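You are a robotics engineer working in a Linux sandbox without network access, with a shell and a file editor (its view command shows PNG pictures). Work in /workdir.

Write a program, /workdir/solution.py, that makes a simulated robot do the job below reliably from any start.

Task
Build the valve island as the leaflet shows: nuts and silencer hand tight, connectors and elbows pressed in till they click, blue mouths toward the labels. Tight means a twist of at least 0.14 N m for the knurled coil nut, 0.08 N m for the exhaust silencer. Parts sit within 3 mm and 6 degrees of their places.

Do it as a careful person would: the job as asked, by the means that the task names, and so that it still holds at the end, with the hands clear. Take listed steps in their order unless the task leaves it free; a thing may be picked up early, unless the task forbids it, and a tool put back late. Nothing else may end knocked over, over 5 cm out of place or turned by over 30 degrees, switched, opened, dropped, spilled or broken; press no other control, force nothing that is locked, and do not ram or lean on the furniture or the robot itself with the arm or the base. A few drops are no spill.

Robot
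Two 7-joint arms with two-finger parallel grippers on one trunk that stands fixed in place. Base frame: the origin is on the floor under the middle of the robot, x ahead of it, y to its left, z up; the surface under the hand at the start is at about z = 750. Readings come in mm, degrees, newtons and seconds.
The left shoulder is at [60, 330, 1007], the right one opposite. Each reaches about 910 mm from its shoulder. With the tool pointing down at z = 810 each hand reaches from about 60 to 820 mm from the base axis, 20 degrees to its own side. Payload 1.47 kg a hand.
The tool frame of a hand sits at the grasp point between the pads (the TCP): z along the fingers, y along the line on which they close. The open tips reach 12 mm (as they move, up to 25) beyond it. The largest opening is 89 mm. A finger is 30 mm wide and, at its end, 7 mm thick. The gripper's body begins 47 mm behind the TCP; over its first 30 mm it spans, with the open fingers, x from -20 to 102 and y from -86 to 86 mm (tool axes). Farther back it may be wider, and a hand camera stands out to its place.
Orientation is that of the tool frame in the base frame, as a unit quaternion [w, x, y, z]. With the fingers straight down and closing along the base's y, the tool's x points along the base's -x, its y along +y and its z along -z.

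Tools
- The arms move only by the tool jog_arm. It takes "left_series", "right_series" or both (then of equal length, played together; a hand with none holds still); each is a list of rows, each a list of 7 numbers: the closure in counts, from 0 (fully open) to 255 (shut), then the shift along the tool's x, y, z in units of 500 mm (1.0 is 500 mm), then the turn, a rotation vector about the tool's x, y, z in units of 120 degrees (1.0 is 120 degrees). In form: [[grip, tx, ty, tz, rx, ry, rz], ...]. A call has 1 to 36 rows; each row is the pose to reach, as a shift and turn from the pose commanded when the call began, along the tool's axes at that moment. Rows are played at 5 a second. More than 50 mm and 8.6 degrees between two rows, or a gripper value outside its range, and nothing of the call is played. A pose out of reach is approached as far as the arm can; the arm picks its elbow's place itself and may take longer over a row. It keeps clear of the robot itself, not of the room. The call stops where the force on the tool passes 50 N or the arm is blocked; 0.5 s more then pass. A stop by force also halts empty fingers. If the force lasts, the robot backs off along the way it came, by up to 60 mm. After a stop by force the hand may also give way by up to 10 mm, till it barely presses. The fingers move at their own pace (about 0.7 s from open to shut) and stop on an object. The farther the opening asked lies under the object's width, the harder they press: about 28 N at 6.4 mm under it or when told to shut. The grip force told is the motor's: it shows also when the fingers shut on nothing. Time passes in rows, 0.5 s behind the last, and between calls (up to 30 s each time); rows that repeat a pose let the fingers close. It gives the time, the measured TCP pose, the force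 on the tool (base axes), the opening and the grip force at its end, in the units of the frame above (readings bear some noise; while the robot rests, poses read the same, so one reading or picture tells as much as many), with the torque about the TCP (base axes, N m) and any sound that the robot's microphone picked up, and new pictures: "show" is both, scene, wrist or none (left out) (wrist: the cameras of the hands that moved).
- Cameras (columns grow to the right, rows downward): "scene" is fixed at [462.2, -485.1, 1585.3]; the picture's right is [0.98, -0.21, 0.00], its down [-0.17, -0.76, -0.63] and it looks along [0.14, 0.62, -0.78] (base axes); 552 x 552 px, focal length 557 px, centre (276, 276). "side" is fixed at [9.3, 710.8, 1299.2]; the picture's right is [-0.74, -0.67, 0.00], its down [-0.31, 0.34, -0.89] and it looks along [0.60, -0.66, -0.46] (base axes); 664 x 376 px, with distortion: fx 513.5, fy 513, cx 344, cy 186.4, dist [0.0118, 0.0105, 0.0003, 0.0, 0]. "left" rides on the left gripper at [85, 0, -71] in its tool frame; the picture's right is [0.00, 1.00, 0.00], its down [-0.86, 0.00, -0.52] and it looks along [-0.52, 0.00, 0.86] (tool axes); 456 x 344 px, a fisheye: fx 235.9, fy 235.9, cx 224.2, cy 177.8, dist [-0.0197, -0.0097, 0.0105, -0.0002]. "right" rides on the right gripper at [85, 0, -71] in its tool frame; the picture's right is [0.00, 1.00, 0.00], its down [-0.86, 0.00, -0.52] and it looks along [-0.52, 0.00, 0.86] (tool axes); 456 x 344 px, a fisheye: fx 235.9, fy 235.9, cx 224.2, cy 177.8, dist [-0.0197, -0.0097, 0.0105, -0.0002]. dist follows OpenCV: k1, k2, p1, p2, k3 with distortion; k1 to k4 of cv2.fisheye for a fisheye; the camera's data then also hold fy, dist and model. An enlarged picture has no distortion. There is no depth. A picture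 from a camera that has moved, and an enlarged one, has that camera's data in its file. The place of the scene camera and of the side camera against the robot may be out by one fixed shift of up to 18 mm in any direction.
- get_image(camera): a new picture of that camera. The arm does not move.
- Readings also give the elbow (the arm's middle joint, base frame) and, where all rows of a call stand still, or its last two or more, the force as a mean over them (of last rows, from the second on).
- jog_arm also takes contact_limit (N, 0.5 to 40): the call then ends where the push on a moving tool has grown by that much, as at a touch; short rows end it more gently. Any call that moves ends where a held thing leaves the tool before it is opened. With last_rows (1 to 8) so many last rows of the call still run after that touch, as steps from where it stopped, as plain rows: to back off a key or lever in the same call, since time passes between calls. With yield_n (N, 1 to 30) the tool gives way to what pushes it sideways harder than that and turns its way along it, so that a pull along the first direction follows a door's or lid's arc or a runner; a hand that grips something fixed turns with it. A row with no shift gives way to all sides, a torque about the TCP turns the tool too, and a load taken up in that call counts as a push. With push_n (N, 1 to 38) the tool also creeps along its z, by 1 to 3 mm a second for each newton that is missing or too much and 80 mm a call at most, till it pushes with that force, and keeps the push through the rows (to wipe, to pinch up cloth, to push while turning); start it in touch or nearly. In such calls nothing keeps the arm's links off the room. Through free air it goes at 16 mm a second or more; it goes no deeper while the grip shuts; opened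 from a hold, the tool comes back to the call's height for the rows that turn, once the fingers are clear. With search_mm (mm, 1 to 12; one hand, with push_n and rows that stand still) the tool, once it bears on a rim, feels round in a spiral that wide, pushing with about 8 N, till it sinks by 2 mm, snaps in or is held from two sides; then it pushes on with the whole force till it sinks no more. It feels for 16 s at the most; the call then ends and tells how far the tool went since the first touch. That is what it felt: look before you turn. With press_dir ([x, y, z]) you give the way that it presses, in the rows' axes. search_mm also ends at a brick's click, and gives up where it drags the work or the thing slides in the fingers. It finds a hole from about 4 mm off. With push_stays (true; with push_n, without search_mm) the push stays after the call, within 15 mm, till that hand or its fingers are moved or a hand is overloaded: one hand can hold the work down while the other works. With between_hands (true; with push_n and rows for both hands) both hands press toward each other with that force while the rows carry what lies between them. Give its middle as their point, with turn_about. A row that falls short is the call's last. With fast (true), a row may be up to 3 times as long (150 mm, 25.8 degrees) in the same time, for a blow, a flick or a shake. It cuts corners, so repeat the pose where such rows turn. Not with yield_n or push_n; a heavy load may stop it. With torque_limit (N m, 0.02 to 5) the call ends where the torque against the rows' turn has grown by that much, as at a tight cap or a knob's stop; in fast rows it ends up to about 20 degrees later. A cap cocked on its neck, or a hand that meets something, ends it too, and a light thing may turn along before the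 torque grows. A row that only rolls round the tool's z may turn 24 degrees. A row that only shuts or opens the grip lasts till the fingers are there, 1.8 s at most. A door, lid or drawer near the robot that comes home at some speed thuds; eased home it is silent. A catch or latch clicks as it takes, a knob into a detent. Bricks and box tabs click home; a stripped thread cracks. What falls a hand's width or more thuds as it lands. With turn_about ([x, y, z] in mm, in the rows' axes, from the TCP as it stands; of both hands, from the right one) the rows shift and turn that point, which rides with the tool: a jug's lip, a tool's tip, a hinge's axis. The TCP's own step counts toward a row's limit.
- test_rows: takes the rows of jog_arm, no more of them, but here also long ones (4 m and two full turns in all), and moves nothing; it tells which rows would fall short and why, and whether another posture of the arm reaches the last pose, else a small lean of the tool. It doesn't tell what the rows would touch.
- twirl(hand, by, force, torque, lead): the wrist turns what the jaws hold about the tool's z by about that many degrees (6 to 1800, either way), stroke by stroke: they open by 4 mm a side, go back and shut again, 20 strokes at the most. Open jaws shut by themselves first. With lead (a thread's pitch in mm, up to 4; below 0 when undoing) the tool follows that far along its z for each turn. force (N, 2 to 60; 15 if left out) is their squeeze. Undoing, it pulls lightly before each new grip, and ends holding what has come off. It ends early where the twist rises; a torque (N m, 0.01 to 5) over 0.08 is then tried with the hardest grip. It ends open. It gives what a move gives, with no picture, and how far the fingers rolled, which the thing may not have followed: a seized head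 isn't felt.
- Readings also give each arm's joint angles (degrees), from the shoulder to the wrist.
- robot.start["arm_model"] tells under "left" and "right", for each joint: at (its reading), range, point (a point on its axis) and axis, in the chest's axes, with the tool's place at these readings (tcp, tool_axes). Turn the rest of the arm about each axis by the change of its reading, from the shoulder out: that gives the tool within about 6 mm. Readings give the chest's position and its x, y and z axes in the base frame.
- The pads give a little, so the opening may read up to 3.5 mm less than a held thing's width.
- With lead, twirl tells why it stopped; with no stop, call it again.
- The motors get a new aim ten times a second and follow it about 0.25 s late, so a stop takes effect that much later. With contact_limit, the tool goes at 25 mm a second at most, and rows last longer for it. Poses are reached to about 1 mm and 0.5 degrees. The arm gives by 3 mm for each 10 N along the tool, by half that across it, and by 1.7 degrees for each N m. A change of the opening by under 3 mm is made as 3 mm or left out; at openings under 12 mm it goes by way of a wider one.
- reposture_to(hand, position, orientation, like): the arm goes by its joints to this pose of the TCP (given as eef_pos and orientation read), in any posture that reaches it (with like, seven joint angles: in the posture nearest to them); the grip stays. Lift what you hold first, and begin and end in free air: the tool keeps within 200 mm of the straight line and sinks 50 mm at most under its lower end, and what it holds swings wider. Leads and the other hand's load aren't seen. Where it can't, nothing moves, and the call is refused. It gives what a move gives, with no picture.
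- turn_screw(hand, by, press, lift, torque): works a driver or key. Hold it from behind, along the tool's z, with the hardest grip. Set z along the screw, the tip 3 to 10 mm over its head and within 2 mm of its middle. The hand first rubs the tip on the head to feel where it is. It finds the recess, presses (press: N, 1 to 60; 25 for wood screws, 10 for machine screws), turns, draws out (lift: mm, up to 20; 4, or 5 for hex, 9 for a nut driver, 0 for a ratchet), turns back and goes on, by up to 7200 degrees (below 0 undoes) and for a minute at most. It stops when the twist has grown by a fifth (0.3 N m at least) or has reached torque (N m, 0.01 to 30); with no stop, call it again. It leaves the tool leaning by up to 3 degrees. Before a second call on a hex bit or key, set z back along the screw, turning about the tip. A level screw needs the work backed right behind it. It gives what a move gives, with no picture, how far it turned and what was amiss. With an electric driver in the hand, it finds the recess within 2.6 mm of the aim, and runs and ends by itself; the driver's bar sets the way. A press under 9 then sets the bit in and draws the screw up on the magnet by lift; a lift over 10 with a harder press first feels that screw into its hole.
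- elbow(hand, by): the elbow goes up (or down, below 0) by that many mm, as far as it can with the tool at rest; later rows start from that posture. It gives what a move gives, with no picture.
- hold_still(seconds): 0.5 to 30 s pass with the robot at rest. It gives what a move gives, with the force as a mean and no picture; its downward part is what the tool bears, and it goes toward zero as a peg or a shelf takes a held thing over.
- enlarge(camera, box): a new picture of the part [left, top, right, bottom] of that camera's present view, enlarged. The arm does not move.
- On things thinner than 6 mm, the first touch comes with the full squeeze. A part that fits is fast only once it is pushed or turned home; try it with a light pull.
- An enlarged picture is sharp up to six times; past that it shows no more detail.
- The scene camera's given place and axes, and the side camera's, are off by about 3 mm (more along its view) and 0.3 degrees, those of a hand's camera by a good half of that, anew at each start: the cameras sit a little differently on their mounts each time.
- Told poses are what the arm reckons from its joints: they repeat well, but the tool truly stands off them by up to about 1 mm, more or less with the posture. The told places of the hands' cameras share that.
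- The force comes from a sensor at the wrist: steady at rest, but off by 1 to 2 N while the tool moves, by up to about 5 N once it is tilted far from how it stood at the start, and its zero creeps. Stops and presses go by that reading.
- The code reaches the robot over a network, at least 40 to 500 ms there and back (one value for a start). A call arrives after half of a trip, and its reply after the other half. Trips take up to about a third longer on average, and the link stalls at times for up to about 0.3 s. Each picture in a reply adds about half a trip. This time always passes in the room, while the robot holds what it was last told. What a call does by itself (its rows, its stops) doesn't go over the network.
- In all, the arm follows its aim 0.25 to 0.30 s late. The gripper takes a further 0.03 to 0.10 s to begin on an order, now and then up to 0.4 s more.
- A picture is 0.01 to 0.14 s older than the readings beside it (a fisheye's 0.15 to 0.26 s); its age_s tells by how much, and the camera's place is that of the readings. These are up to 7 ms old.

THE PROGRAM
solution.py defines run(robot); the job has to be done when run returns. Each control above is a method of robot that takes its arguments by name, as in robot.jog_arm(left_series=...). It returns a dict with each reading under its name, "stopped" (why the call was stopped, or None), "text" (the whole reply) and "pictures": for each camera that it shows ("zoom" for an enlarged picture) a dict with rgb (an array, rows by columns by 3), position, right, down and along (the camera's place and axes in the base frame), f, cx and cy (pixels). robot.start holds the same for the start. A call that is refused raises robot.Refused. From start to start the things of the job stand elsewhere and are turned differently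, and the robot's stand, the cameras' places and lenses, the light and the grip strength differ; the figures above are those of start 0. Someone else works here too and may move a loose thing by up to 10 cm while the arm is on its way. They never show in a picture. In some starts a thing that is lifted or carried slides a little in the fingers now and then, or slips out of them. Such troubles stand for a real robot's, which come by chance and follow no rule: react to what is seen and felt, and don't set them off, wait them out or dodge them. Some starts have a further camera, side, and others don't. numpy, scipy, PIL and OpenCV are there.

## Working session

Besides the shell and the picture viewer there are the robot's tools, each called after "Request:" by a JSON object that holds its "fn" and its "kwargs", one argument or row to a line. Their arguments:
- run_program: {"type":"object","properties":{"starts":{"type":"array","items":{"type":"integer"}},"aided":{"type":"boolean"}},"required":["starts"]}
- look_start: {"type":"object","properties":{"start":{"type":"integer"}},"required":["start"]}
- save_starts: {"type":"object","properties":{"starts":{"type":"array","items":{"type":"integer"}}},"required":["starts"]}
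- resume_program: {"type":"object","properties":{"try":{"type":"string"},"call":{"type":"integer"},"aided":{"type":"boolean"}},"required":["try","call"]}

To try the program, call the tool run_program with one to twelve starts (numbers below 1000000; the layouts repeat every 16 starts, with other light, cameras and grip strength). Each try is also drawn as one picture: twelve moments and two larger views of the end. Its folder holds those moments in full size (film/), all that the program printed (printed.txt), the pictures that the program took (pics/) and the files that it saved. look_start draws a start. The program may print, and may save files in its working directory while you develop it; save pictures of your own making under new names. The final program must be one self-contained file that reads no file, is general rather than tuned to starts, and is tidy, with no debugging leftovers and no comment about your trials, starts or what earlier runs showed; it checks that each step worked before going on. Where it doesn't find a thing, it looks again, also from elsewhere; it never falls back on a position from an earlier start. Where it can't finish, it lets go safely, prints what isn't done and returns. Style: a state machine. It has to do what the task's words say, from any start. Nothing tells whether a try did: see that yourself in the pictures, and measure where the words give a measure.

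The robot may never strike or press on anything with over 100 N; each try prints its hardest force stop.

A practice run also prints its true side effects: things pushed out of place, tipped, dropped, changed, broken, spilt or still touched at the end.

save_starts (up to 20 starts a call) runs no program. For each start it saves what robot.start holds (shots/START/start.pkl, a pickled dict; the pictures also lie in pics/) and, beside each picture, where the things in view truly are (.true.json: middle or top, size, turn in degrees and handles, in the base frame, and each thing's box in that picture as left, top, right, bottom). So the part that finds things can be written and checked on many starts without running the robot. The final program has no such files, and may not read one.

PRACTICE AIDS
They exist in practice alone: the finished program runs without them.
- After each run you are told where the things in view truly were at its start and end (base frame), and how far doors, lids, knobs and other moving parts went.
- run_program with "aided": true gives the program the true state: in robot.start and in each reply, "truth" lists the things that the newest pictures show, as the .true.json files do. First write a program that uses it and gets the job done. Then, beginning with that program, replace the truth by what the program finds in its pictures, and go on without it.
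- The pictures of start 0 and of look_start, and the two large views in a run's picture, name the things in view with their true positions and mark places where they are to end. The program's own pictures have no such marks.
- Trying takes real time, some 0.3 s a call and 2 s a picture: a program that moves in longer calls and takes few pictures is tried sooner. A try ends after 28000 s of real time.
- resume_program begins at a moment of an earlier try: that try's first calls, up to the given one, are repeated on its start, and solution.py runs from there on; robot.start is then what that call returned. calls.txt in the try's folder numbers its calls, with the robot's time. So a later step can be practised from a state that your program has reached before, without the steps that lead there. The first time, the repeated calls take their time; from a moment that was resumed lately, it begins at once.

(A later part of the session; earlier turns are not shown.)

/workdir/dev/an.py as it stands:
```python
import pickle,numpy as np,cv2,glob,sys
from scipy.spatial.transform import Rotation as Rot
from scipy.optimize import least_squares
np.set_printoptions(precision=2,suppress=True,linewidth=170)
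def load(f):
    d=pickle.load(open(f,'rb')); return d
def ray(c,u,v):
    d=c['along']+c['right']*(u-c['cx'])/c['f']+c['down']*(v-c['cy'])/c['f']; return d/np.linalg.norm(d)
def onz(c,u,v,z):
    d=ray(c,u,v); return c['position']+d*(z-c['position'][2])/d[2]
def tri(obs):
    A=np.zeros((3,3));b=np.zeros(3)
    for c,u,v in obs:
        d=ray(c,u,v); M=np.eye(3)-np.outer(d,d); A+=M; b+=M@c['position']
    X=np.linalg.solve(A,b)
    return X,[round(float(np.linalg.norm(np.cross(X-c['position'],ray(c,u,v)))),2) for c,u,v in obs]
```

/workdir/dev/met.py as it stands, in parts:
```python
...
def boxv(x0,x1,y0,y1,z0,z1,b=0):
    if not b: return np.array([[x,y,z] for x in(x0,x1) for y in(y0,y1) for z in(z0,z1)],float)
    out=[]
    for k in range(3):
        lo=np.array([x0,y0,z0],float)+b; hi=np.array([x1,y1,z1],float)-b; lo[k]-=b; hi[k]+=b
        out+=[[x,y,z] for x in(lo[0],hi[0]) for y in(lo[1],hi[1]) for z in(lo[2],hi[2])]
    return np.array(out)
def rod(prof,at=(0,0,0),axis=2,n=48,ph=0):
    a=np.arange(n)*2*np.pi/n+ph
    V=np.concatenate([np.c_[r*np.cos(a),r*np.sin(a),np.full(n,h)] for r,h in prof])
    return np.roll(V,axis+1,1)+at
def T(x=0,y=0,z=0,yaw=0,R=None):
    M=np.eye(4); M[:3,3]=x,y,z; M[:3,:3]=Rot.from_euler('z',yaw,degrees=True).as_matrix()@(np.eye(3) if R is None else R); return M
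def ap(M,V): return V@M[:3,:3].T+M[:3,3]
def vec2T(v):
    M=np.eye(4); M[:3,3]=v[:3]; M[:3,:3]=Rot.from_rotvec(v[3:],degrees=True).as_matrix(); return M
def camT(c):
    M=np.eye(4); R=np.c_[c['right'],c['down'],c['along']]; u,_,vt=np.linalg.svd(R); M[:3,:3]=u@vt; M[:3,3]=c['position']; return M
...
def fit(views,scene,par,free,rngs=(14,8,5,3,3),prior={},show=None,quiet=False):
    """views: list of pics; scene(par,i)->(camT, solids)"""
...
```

Request:
{"fn": "run_program", "kwargs": {
  "starts": [1,2,3,4],
  "aided": true
}}

```text
start 1: the program ran to its end; ended at 24 s after 10 calls; force stops 0; side effects: none; picture: runs/008_start1/film.png
truly, at the start (base frame, mm): valve coil middle [365.0, 29.0, 765.0], turned -46.0 degrees; valve coil middle [565.0, 200.0, 765.0], turned 102.0 degrees; valve coil middle [453.0, 165.0, 765.0], turned -17.0 degrees; valve coil middle [629.0, 286.0, 765.0], turned 139.0 degrees; knurled coil nut middle [621.0, 144.0, 756.0], turned 4.0 degrees; knurled coil nut middle [690.0, 147.0, 756.0], turned 162.0 degrees; knurled coil nut middle [377.0, 333.0, 756.0], turned -139.0 degrees; knurled coil nut middle [373.0, 186.0, 756.0], turned 1.0 degrees; coil connector middle [308.0, -162.0, 761.0], turned 6.0 degrees; coil connector middle [544.0, -371.0, 761.0], turned -115.0 degrees; coil connector middle [436.0, -217.0, 761.0], turned 41.0 degrees; coil connector middle [290.0, -255.0, 761.0], turned -118.0 degrees; air elbow middle [659.0, -31.0, 757.0], turned 129.0 degrees; air elbow middle [702.0, -129.0, 757.0], turned 105.0 degrees; air elbow middle [621.0, 67.0, 757.0], turned 119.0 degrees; air elbow middle [369.0, -64.0, 757.0], turned -164.0 degrees
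truly, at the end (base frame, mm): valve coil middle [365.0, 29.0, 765.0], turned -46.0 degrees; valve coil middle [565.0, 200.0, 765.0], turned 102.0 degrees; valve coil middle [453.0, 165.0, 765.0], turned -17.0 degrees; valve coil middle [629.0, 286.0, 765.0], turned 139.0 degrees; knurled coil nut middle [621.0, 144.0, 756.0], turned 4.0 degrees; knurled coil nut middle [690.0, 147.0, 756.0], turned 162.0 degrees; knurled coil nut middle [377.0, 333.0, 756.0], turned -139.0 degrees; knurled coil nut middle [373.0, 186.0, 756.0], turned 1.0 degrees; coil connector middle [308.0, -162.0, 761.0], turned 6.0 degrees; coil connector middle [544.0, -371.0, 761.0], turned -115.0 degrees; coil connector middle [436.0, -217.0, 761.0], turned 41.0 degrees; coil connector middle [290.0, -255.0, 761.0], turned -118.0 degrees; air elbow middle [659.0, -31.0, 757.0], turned 129.0 degrees; air elbow middle [702.0, -129.0, 757.0], turned 105.0 degrees; air elbow middle [621.0, 67.0, 757.0], turned 119.0 degrees; air elbow middle [369.0, -64.0, 757.0], turned -164.0 degrees
hold 10 10.717784643173218 Sat Dec 26 12:25:27 2026
jog 7.7 7.865939378738403
zoom 2.3793721199035645
zoom 1.3875761032104492
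zoom 1.415494680404663
img 1.6187283992767334
img 1.3144822120666504
test 0.291323184967041
rep 4.435741186141968
24.1 1.0598599910736084 Sat Dec 26 12:25:49 2026

start 2: the program ran to its end; ended at 27 s after 10 calls; force stops 0; side effects: none; picture: runs/008_start2/film.png
truly, at the start (base frame, mm): valve coil middle [277.0, 152.0, 765.0], turned -48.0 degrees; valve coil middle [445.0, 259.0, 765.0], turned -174.0 degrees; valve coil middle [615.0, 291.0, 765.0], turned 5.0 degrees; valve coil middle [549.0, 364.0, 765.0], turned -9.0 degrees; knurled coil nut middle [396.0, 174.0, 756.0], turned 155.0 degrees; knurled coil nut middle [364.0, 52.0, 756.0], turned 35.0 degrees; knurled coil nut middle [470.0, -141.0, 756.0], turned -129.0 degrees; knurled coil nut middle [666.0, 169.0, 756.0], turned 119.0 degrees; coil connector middle [678.0, 2.0, 761.0], turned -86.0 degrees; coil connector middle [253.0, -144.0, 761.0], turned -24.0 degrees; coil connector middle [546.0, -300.0, 761.0], turned -124.0 degrees; coil connector middle [665.0, -235.0, 761.0], turned 6.0 degrees; air elbow middle [668.0, 227.0, 757.0], turned -10.0 degrees; air elbow middle [620.0, -336.0, 757.0], turned 104.0 degrees; air elbow middle [384.0, -213.0, 757.0], turned -45.0 degrees; air elbow middle [521.0, -202.0, 757.0], turned 130.0 degrees
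truly, at the end (base frame, mm): valve coil middle [277.0, 152.0, 765.0], turned -48.0 degrees; valve coil middle [445.0, 259.0, 765.0], turned -174.0 degrees; valve coil middle [615.0, 291.0, 765.0], turned 5.0 degrees; valve coil middle [549.0, 364.0, 765.0], turned -9.0 degrees; knurled coil nut middle [396.0, 174.0, 756.0], turned 155.0 degrees; knurled coil nut middle [364.0, 52.0, 756.0], turned 35.0 degrees; knurled coil nut middle [470.0, -141.0, 756.0], turned -129.0 degrees; knurled coil nut middle [666.0, 169.0, 756.0], turned 119.0 degrees; coil connector middle [678.0, 2.0, 761.0], turned -86.0 degrees; coil connector middle [253.0, -144.0, 761.0], turned -24.0 degrees; coil connector middle [546.0, -300.0, 761.0], turned -124.0 degrees; coil connector middle [665.0, -235.0, 761.0], turned 6.0 degrees; air elbow middle [668.0, 227.0, 757.0], turned -10.0 degrees; air elbow middle [620.0, -336.0, 757.0], turned 104.0 degrees; air elbow middle [384.0, -213.0, 757.0], turned -45.0 degrees; air elbow middle [521.0, -202.0, 757.0], turned 130.0 degrees
hold 10 11.81857705116272 Sat Dec 26 12:25:35 2026
jog 7.7 10.07140302658081
zoom 2.646427631378174
zoom 2.0782947540283203
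zoom 2.325899124145508
img 2.373692512512207
img 1.6596779823303223
test 0.6979563236236572
rep 5.4488677978515625
27.0 1.3522391319274902 Sat Dec 26 12:26:04 2026

start 3: the program ran to its end; ended at 26 s after 10 calls; force stops 0; side effects: none; picture: runs/008_start3/film.png
truly, at the start (base frame, mm): valve coil middle [424.0, 147.0, 765.0], turned -104.0 degrees; valve coil middle [574.0, 368.0, 765.0], turned -21.0 degrees; valve coil middle [469.0, 1.0, 765.0], turned -62.0 degrees; valve coil middle [790.0, 181.0, 765.0], turned 160.0 degrees; knurled coil nut middle [571.0, 276.0, 756.0], turned -7.0 degrees; knurled coil nut middle [739.0, 195.0, 756.0], turned -98.0 degrees; knurled coil nut middle [595.0, 191.0, 756.0], turned 127.0 degrees; knurled coil nut middle [680.0, 240.0, 756.0], turned -137.0 degrees; coil connector middle [616.0, -237.0, 761.0], turned -26.0 degrees; coil connector middle [562.0, -255.0, 761.0], turned 28.0 degrees; coil connector middle [761.0, 22.0, 761.0], turned -156.0 degrees; coil connector middle [429.0, -125.0, 761.0], turned -134.0 degrees; air elbow middle [784.0, -52.0, 757.0], turned -132.0 degrees; air elbow middle [735.0, -338.0, 757.0], turned -135.0 degrees; air elbow middle [542.0, -359.0, 757.0], turned 128.0 degrees; air elbow middle [495.0, -300.0, 757.0], turned -113.0 degrees
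truly, at the end (base frame, mm): valve coil middle [424.0, 147.0, 765.0], turned -104.0 degrees; valve coil middle [574.0, 368.0, 765.0], turned -21.0 degrees; valve coil middle [469.0, 1.0, 765.0], turned -62.0 degrees; valve coil middle [790.0, 181.0, 765.0], turned 160.0 degrees; knurled coil nut middle [571.0, 276.0, 756.0], turned -7.0 degrees; knurled coil nut middle [739.0, 195.0, 756.0], turned -98.0 degrees; knurled coil nut middle [595.0, 191.0, 756.0], turned 127.0 degrees; knurled coil nut middle [680.0, 240.0, 756.0], turned -137.0 degrees; coil connector middle [616.0, -237.0, 761.0], turned -26.0 degrees; coil connector middle [562.0, -255.0, 761.0], turned 28.0 degrees; coil connector middle [761.0, 22.0, 761.0], turned -156.0 degrees; coil connector middle [429.0, -125.0, 761.0], turned -134.0 degrees; air elbow middle [784.0, -52.0, 757.0], turned -132.0 degrees; air elbow middle [735.0, -338.0, 757.0], turned -135.0 degrees; air elbow middle [542.0, -359.0, 757.0], turned 128.0 degrees; air elbow middle [495.0, -300.0, 757.0], turned -113.0 degrees
hold 10 10.637092113494873 Sat Dec 26 12:25:32 2026
jog 7.7 9.286253213882446
zoom 2.386150360107422
zoom 1.6797964572906494
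zoom 1.655336856842041
img 1.9173781871795654
img 1.5324296951293945
test 0.5132615566253662
rep 4.955770015716553
25.7 1.2015819549560547 Sat Dec 26 12:25:57 2026

start 4: the program ran to its end; ended at 25 s after 10 calls; force stops 0; side effects: none; picture: runs/008_start4/film.png
truly, at the start (base frame, mm): valve coil middle [339.0, 291.0, 765.0], turned -178.0 degrees; valve coil middle [480.0, 317.0, 765.0], turned 54.0 degrees; valve coil middle [599.0, 399.0, 765.0], turned 120.0 degrees; valve coil middle [392.0, 439.0, 765.0], turned 157.0 degrees; knurled coil nut middle [625.0, 187.0, 756.0], turned -97.0 degrees; knurled coil nut middle [688.0, -96.0, 756.0], turned -154.0 degrees; knurled coil nut middle [584.0, -76.0, 756.0], turned 74.0 degrees; knurled coil nut middle [646.0, 136.0, 756.0], turned -134.0 degrees; coil connector middle [460.0, -151.0, 761.0], turned 81.0 degrees; coil connector middle [703.0, 28.0, 761.0], turned 69.0 degrees; coil connector middle [408.0, 161.0, 761.0], turned 24.0 degrees; coil connector middle [359.0, 78.0, 761.0], turned 134.0 degrees; air elbow middle [701.0, -187.0, 757.0], turned -110.0 degrees; air elbow middle [616.0, 300.0, 757.0], turned -33.0 degrees; air elbow middle [554.0, -278.0, 757.0], turned 109.0 degrees; air elbow middle [413.0, -92.0, 757.0], turned 88.0 degrees
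truly, at the end (base frame, mm): valve coil middle [339.0, 291.0, 765.0], turned -178.0 degrees; valve coil middle [480.0, 317.0, 765.0], turned 54.0 degrees; valve coil middle [599.0, 399.0, 765.0], turned 120.0 degrees; valve coil middle [392.0, 439.0, 765.0], turned 157.0 degrees; knurled coil nut middle [625.0, 187.0, 756.0], turned -97.0 degrees; knurled coil nut middle [688.0, -96.0, 756.0], turned -154.0 degrees; knurled coil nut middle [584.0, -76.0, 756.0], turned 74.0 degrees; knurled coil nut middle [646.0, 136.0, 756.0], turned -134.0 degrees; coil connector middle [460.0, -151.0, 761.0], turned 81.0 degrees; coil connector middle [703.0, 28.0, 761.0], turned 69.0 degrees; coil connector middle [408.0, 161.0, 761.0], turned 24.0 degrees; coil connector middle [359.0, 78.0, 761.0], turned 134.0 degrees; air elbow middle [701.0, -187.0, 757.0], turned -110.0 degrees; air elbow middle [616.0, 300.0, 757.0], turned -33.0 degrees; air elbow middle [554.0, -278.0, 757.0], turned 109.0 degrees; air elbow middle [413.0, -92.0, 757.0], turned 88.0 degrees
hold 10 10.390857458114624 Sat Dec 26 12:25:26 2026
jog 7.7 9.320473432540894
zoom 2.2965989112854004
zoom 1.6880168914794922
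zoom 1.7282447814941406
img 1.8317668437957764
img 1.4208118915557861
test 0.4299960136413574
rep 4.389050722122192
25.3 1.4191815853118896 Sat Dec 26 12:25:51 2026
```

```bash
cd /workdir; for R in $(ls -d runs/*|tail -4); do echo $R; cat $R/printed.txt; done
```

```text
runs/008_start1
hold 10 10.717784643173218 Sat Dec 26 12:25:27 2026
jog 7.7 7.865939378738403
zoom 2.3793721199035645
zoom 1.3875761032104492
zoom 1.415494680404663
img 1.6187283992767334
img 1.3144822120666504
test 0.291323184967041
rep 4.435741186141968
24.1 1.0598599910736084 Sat Dec 26 12:25:49 2026
runs/008_start2
hold 10 11.81857705116272 Sat Dec 26 12:25:35 2026
jog 7.7 10.07140302658081
zoom 2.646427631378174
zoom 2.0782947540283203
zoom 2.325899124145508
img 2.373692512512207
img 1.6596779823303223
test 0.6979563236236572
rep 5.4488677978515625
27.0 1.3522391319274902 Sat Dec 26 12:26:04 2026
runs/008_start3
hold 10 10.637092113494873 Sat Dec 26 12:25:32 2026
jog 7.7 9.286253213882446
zoom 2.386150360107422
zoom 1.6797964572906494
zoom 1.655336856842041
img 1.9173781871795654
img 1.5324296951293945
test 0.5132615566253662
rep 4.955770015716553
25.7 1.2015819549560547 Sat Dec 26 12:25:57 2026
runs/008_start4
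hold 10 10.390857458114624 Sat Dec 26 12:25:26 2026
jog 7.7 9.320473432540894
zoom 2.2965989112854004
zoom 1.6880168914794922
zoom 1.7282447814941406
img 1.8317668437957764
img 1.4208118915557861
test 0.4299960136413574
rep 4.389050722122192
25.3 1.4191815853118896 Sat Dec 26 12:25:51 2026
```

View /workdir/tmp/a.png

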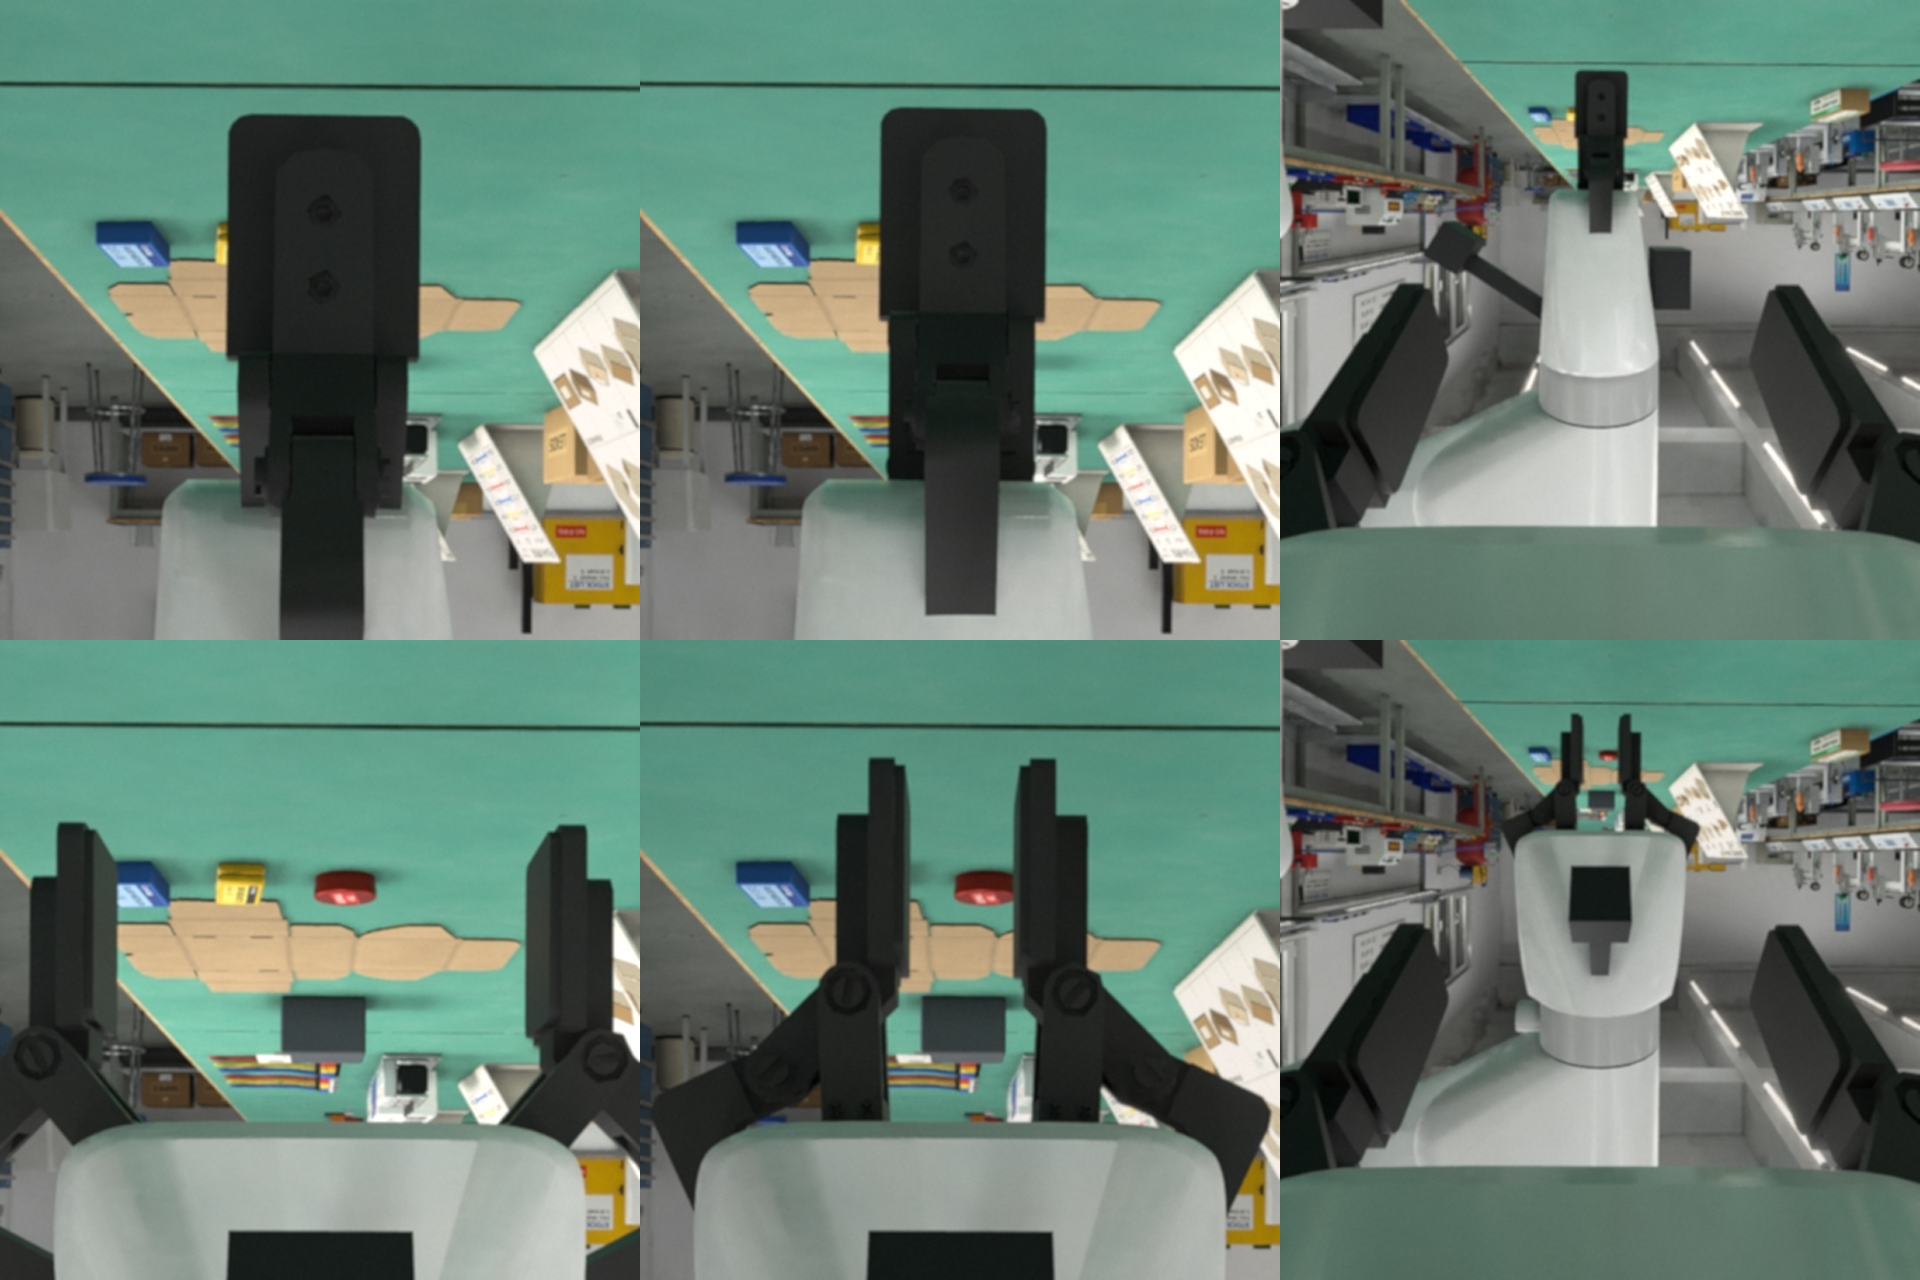

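```bash
cd /workdir/dev; cat > m3.py <<'EOF'
from met import *
def tool(d):
    s=d['state']; q=s['right_orientation']; M=np.eye(4); M[:3,:3]=Rot.from_quat([*q[1:],q[0]]).as_matrix(); M[:3,3]=s['right_eef_pos']; return M
def pts(n,axis,L):
    d=load(f'/workdir/runs/007_start6/{n}.pkl'); c=d['pic']; Mi=np.linalg.inv(tool(d)); o=ap(Mi,c['position'])
    for name,u,v,val in L:
        r=Mi[:3,:3]@ray(c,u*456/640,v*456/640); val=val*np.sign(o[axis]); print(n,name,o+r*(val-o[axis])/r[axis])
pts('gs_0_190',1,[('tipL',881-640,109,17.5),('tipR',1046-640,109,17.5),('padend',881-640,316,17.5),('ribL',922-640,140,23),('ribR',1005-640,140,23),('knuckL',889-640,400,26),('bodyL',803-640,500,45),('bodyR',1085-640,500,45),('bodytop',950-640,480,30)])
pts('gw_0',1,[('cam1',1425-1280,243,16),('cam2',1458-1280,222,16),('cam3',1484-1280,240,16),('cam4',1462-1280,272,16),('strut',1540-1280,310,6),('box1',1650-1280,247,20),('box2',1691-1280,250,20),('box3',1691-1280,308,20),('fl1',1540-1280,372,0),('fl2',1659-1280,372,0),('fl3',1659-1280,410,0),('w',1415-1280,480,0)])
pts('gs_-90_190',0,[('tip out',869-640,759-640,16),('tip in',895-640,759-640,16),('pad',905-640,766-640,15),('rib',836-640,815-640,8.5),('rib R',1087-640,817-640,8.5),('tip outR',1056-640,759-640,16),('joint',818-640,990-640,15),('joint top',846-640,962-640,15),('outer',653-640,1100-640,8),('outer2',690-640,1200-640,8),('body',697-640,1200-640,20),('body top',800-640,1122-640,18)])
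pts('gs_-90_0',0,[('tip out',57,823-640,16),('pad',98,832-640,15),('rib',31,878-640,8.5),('tipR',587,827-640,16)])
pts('gw_-90',0,[('cam',1570-1280,866-640,90),('cam',1631-1280,866-640,90),('body',1515-1280,850-640,15),('body',1527-1280,985-640,10),('knob',1515-1280,1015-640,0)])
EOF
python3 m3.py
cat > m4.py <<'EOF'
from met import *
P=lambda n,r='005':load(f'/workdir/runs/{r}_start6/{n}.pkl')['pic']
V=[P('stripA_0'),P('stripB_0'),P('stripA_90'),P('stripB_90')]
par=dict(x=681,y=8,z=775,yaw=-90,pitch=41.5,big=166,r=4.8,rb=6,x0=-21,x1=186,w=16.5,h=25,**{f'c{k}':0 for k in range(6)})
def scene(p,i):
    M=camT(V[i])@vec2T([p[f'c{k}'] for k in range(6)]); B=T(p['x'],p['y'],p['z'],p['yaw'])
    S=[(boxv(p['x0'],p['x1'],-p['w'],p['w'],-p['h'],0,1),'w'),(rod([(p['rb'],0),(p['rb'],.01)],(p['big'],0,0),n=24),'hole')]
    S+=[(rod([(p['r'],0),(p['r'],.01)],(k*p['pitch'],0,0),n=24),'hole') for k in range(4)]
    return M,[(ap(B,v),c) for v,c in S]
par=fit(V,scene,par,[k for k in par if k not in('c2',)],rngs=(10,8,5,3,3),prior={'c1':(0,.5)},show='/workdir/tmp/a.png')
c=P('stripB_0')
print('leaflet foot',onz(c,0,885-456,750),onz(c,450,872-456,750))
c=P('manA_0','004'); print('base plate',onz(c,300,5,756),onz(c,420,343,756), 'clamp',onz(c,337,42,756),onz(c,404,68,768))
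c=P('manA_270','004'); print('base plate',onz(c,1388-1368,20,756),onz(c,1807-1368,20,756),'clamps',onz(c,1410-1368,57,768),onz(c,1416-1368,118,768),onz(c,1458-1368,2,768),onz(c,1526-1368,25,768),onz(c,1788-1368,60,768))
c=P('manB_270','004'); print('base plate',onz(c,1441-1368,840-456,756),onz(c,1753-1368,840-456,756))
c=P('stripA_0'); print('base corner',onz(c,1024-912,500-456,756),onz(c,1100-912,540-456,756))
c=P('manB_top'); print('base',onz(c,200,460-456,750),onz(c,200,508-456,756))
c=P('manA_top'); print('base screw',onz(c,439,489-456,756))
EOF
python3 m4.py
```

```text
gs_0_190 tipL [16.1  17.5  26.42]
gs_0_190 tipR [-15.57  17.5   26.52]
gs_0_190 padend [ 16.02  17.5  -13.26]
gs_0_190 ribL [ 8.06 23.   18.69]
gs_0_190 ribR [-7.52 23.   18.74]
gs_0_190 knuckL [ 13.98  26.   -30.44]
gs_0_190 bodyL [ 27.55  45.   -49.88]
gs_0_190 bodyR [-20.54  45.   -49.76]
gs_0_190 bodytop [  2.6   30.   -45.49]
gw_0 cam1 [105.87  16.   -76.8 ]
gw_0 cam2 [ 86.07  16.   -64.14]
gw_0 cam3 [ 70.46  16.   -74.91]
gw_0 cam4 [ 83.65  16.   -94.18]
gw_0 strut [  38.22    6.   -119.3 ]
gw_0 box1 [-28.8   20.   -78.57]
gw_0 box2 [-53.06  20.   -80.29]
gw_0 box3 [ -53.2    20.   -114.64]
gw_0 fl1 [  39.03    0.   -160.55]
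gw_0 fl2 [ -37.33    0.   -160.41]
gw_0 fl3 [ -37.41    0.   -184.87]
gw_0 w [ 119.18    0.   -230.22]
gs_-90_190 tip out [ 16.   -18.33  25.07]
gs_-90_190 tip in [ 16.   -13.3   25.06]
gs_-90_190 pad [ 15.   -11.42  24.05]
gs_-90_190 rib [  8.5  -25.49  16.58]
gs_-90_190 rib R [ 8.5  24.48 16.04]
gs_-90_190 tip outR [16.   17.79 24.97]
gs_-90_190 joint [ 15.   -28.38 -19.34]
gs_-90_190 joint top [ 15.   -22.94 -13.92]
gs_-90_190 outer [  8.   -62.23 -40.06]
gs_-90_190 outer2 [  8.   -54.87 -60.06]
gs_-90_190 body [ 20.   -50.92 -60.07]
gs_-90_190 body top [ 18.   -31.54 -45.14]
gs_-90_0 tip out [ 16.   -51.59  12.89]
gs_-90_0 pad [ 15.   -43.85  11.42]
gs_-90_0 rib [  8.5  -58.41   4.21]
gs_-90_0 tipR [16.   50.78 11.72]
gw_-90 cam [ 90.   -13.17 -64.5 ]
gw_-90 cam [ 90.    12.33 -64.54]
gw_-90 body [ 15.   -52.22 -56.64]
gw_-90 body [  10.    -46.07 -139.73]
gw_-90 knob [   0.    -55.66 -162.15]
median |res| px 0.3 n 841
{'x': 680.41, 'y': 5.98, 'z': 767.01, 'yaw': -89.93, 'pitch': 41.97, 'big': 168.13, 'r': 4.28, 'rb': 5.17, 'x0': -21.55, 'x1': 189.45, 'w': 17.44, 'h': 21.64, 'c0': -3.22, 'c1': -2.47, 'c3': 0.82, 'c4': -0.08, 'c5': 0.14}
leaflet foot [ 807.38 -244.37  750.  ] [798.17 -23.15 750.  ]
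base plate [491.84 151.36 756.  ] [626.59 207.97 756.  ] clamp [503.08 163.54 756.  ] [507.57 182.38 768.  ]
base plate [496.2 194.1 756. ] [624.37 193.96 756.  ] clamps [504.63 186.21 768.  ] [503.72 167.07 768.  ] [520.54 201.95 768.  ] [539.51 195.5  768.  ] [616.85 185.17 768.  ]
base plate [492.76 -56.63 756.  ] [625.33 -57.57 756.  ]
base corner [617.76 -58.32 756.  ] [630.98 -34.27 756.  ]
base [494.44  20.78 750.  ] [509.85  20.61 756.  ]
base screw [502.31 200.8  756.  ]
```

```bash
cd /workdir/dev; cat > m5.py <<'EOF'
from met import *
def tool(s,h):
    q=s[h+'_orientation']; M=np.eye(4); M[:3,:3]=Rot.from_quat([*q[1:],q[0]]).as_matrix(); M[:3,3]=s[h+'_eef_pos']; return M
def rel(s,c,h):
    M=np.linalg.inv(tool(s,h))@camT(c); return np.r_[M[:3,3],M[:3,2]*100,M[:3,0]*100]
for run in('004','005'):
  for h in('left','right'):
    A=[rel(d['state'],d['pic'],h) for d in map(load,glob.glob(f'/workdir/runs/{run}_start6/*.pkl')) if d['hand']==h]
    if A: print(run,h,len(A),np.mean(A,0),np.std(A,0))
for h in('left','right'):
    A=[]
    for s in range(36):
        d=load(f'/workdir/shots/{s}/start.pkl'); A.append(rel(d,d['pictures'][h],h))
    print(h,np.mean(A,0),np.std(A,0)); print(np.array(A)[:8])
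EOF
python3 m5.py
```

```text
004 left 24 [ 85.07   0.03 -70.48 -51.7   -0.07  85.6   -0.14 100.    -0.  ] [0.3  0.3  0.11 0.09 0.1  0.06 0.09 0.   0.11]
005 left 9 [ 84.93   0.16 -70.45 -51.77  -0.06  85.56  -0.12 100.     0.  ] [0.18 0.36 0.13 0.05 0.08 0.03 0.07 0.   0.07]
005 right 6 [ 85.26  -0.44 -69.67 -51.84  -0.06  85.51  -0.09 100.     0.01] [0.28 0.06 0.16 0.06 0.02 0.04 0.07 0.   0.05]
left [ 85.09   0.   -70.53 -51.7   -0.01  85.6    0.   100.     0.01] [0.36 0.28 0.18 0.09 0.09 0.06 0.08 0.   0.1 ]
[[ 85.1   -0.27 -70.7  -51.74  -0.01  85.58   0.07 100.     0.05]
 [ 85.     0.03 -70.3  -51.69   0.04  85.61   0.09 100.     0.  ]
 [ 84.8    0.3  -70.7  -51.68  -0.2   85.61   0.   100.     0.24]
 [ 84.8    0.   -70.4  -51.61  -0.08  85.65  -0.14 100.     0.01]
 [ 85.2    0.2  -70.8  -51.59  -0.1   85.67   0.07 100.     0.16]
 [ 85.1    0.33 -70.4  -51.79  -0.05  85.55   0.09 100.     0.11]
 [ 84.56   0.4  -70.47 -51.71  -0.12  85.59  -0.11 100.     0.07]
 [ 84.7    0.1  -70.3  -51.64   0.03  85.63  -0.06 100.    -0.07]]
right [ 85.07  -0.05 -69.79 -51.71  -0.02  85.59   0.02 100.     0.03] [0.34 0.33 0.2  0.09 0.1  0.05 0.1  0.   0.09]
[[ 85.3    0.39 -69.8  -51.71   0.01  85.59   0.01 100.    -0.  ]
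 [ 85.    -0.3  -69.7  -51.71   0.01  85.59   0.03 100.     0.  ]
 [ 85.7   -0.4  -69.4  -51.73  -0.16  85.58   0.08 100.     0.23]
 [ 85.26  -0.17 -70.07 -51.63  -0.02  85.64   0.03 100.     0.04]
 [ 84.6   -0.27 -69.9  -51.63  -0.07  85.64   0.15 100.     0.17]
 [ 84.6   -0.17 -69.5  -51.73  -0.11  85.58   0.02 100.     0.14]
 [ 85.2   -0.46 -69.6  -51.83  -0.13  85.52  -0.16 100.     0.06]
 [ 85.3   -0.17 -70.   -51.55   0.01  85.69   0.03 100.    -0.  ]]
```

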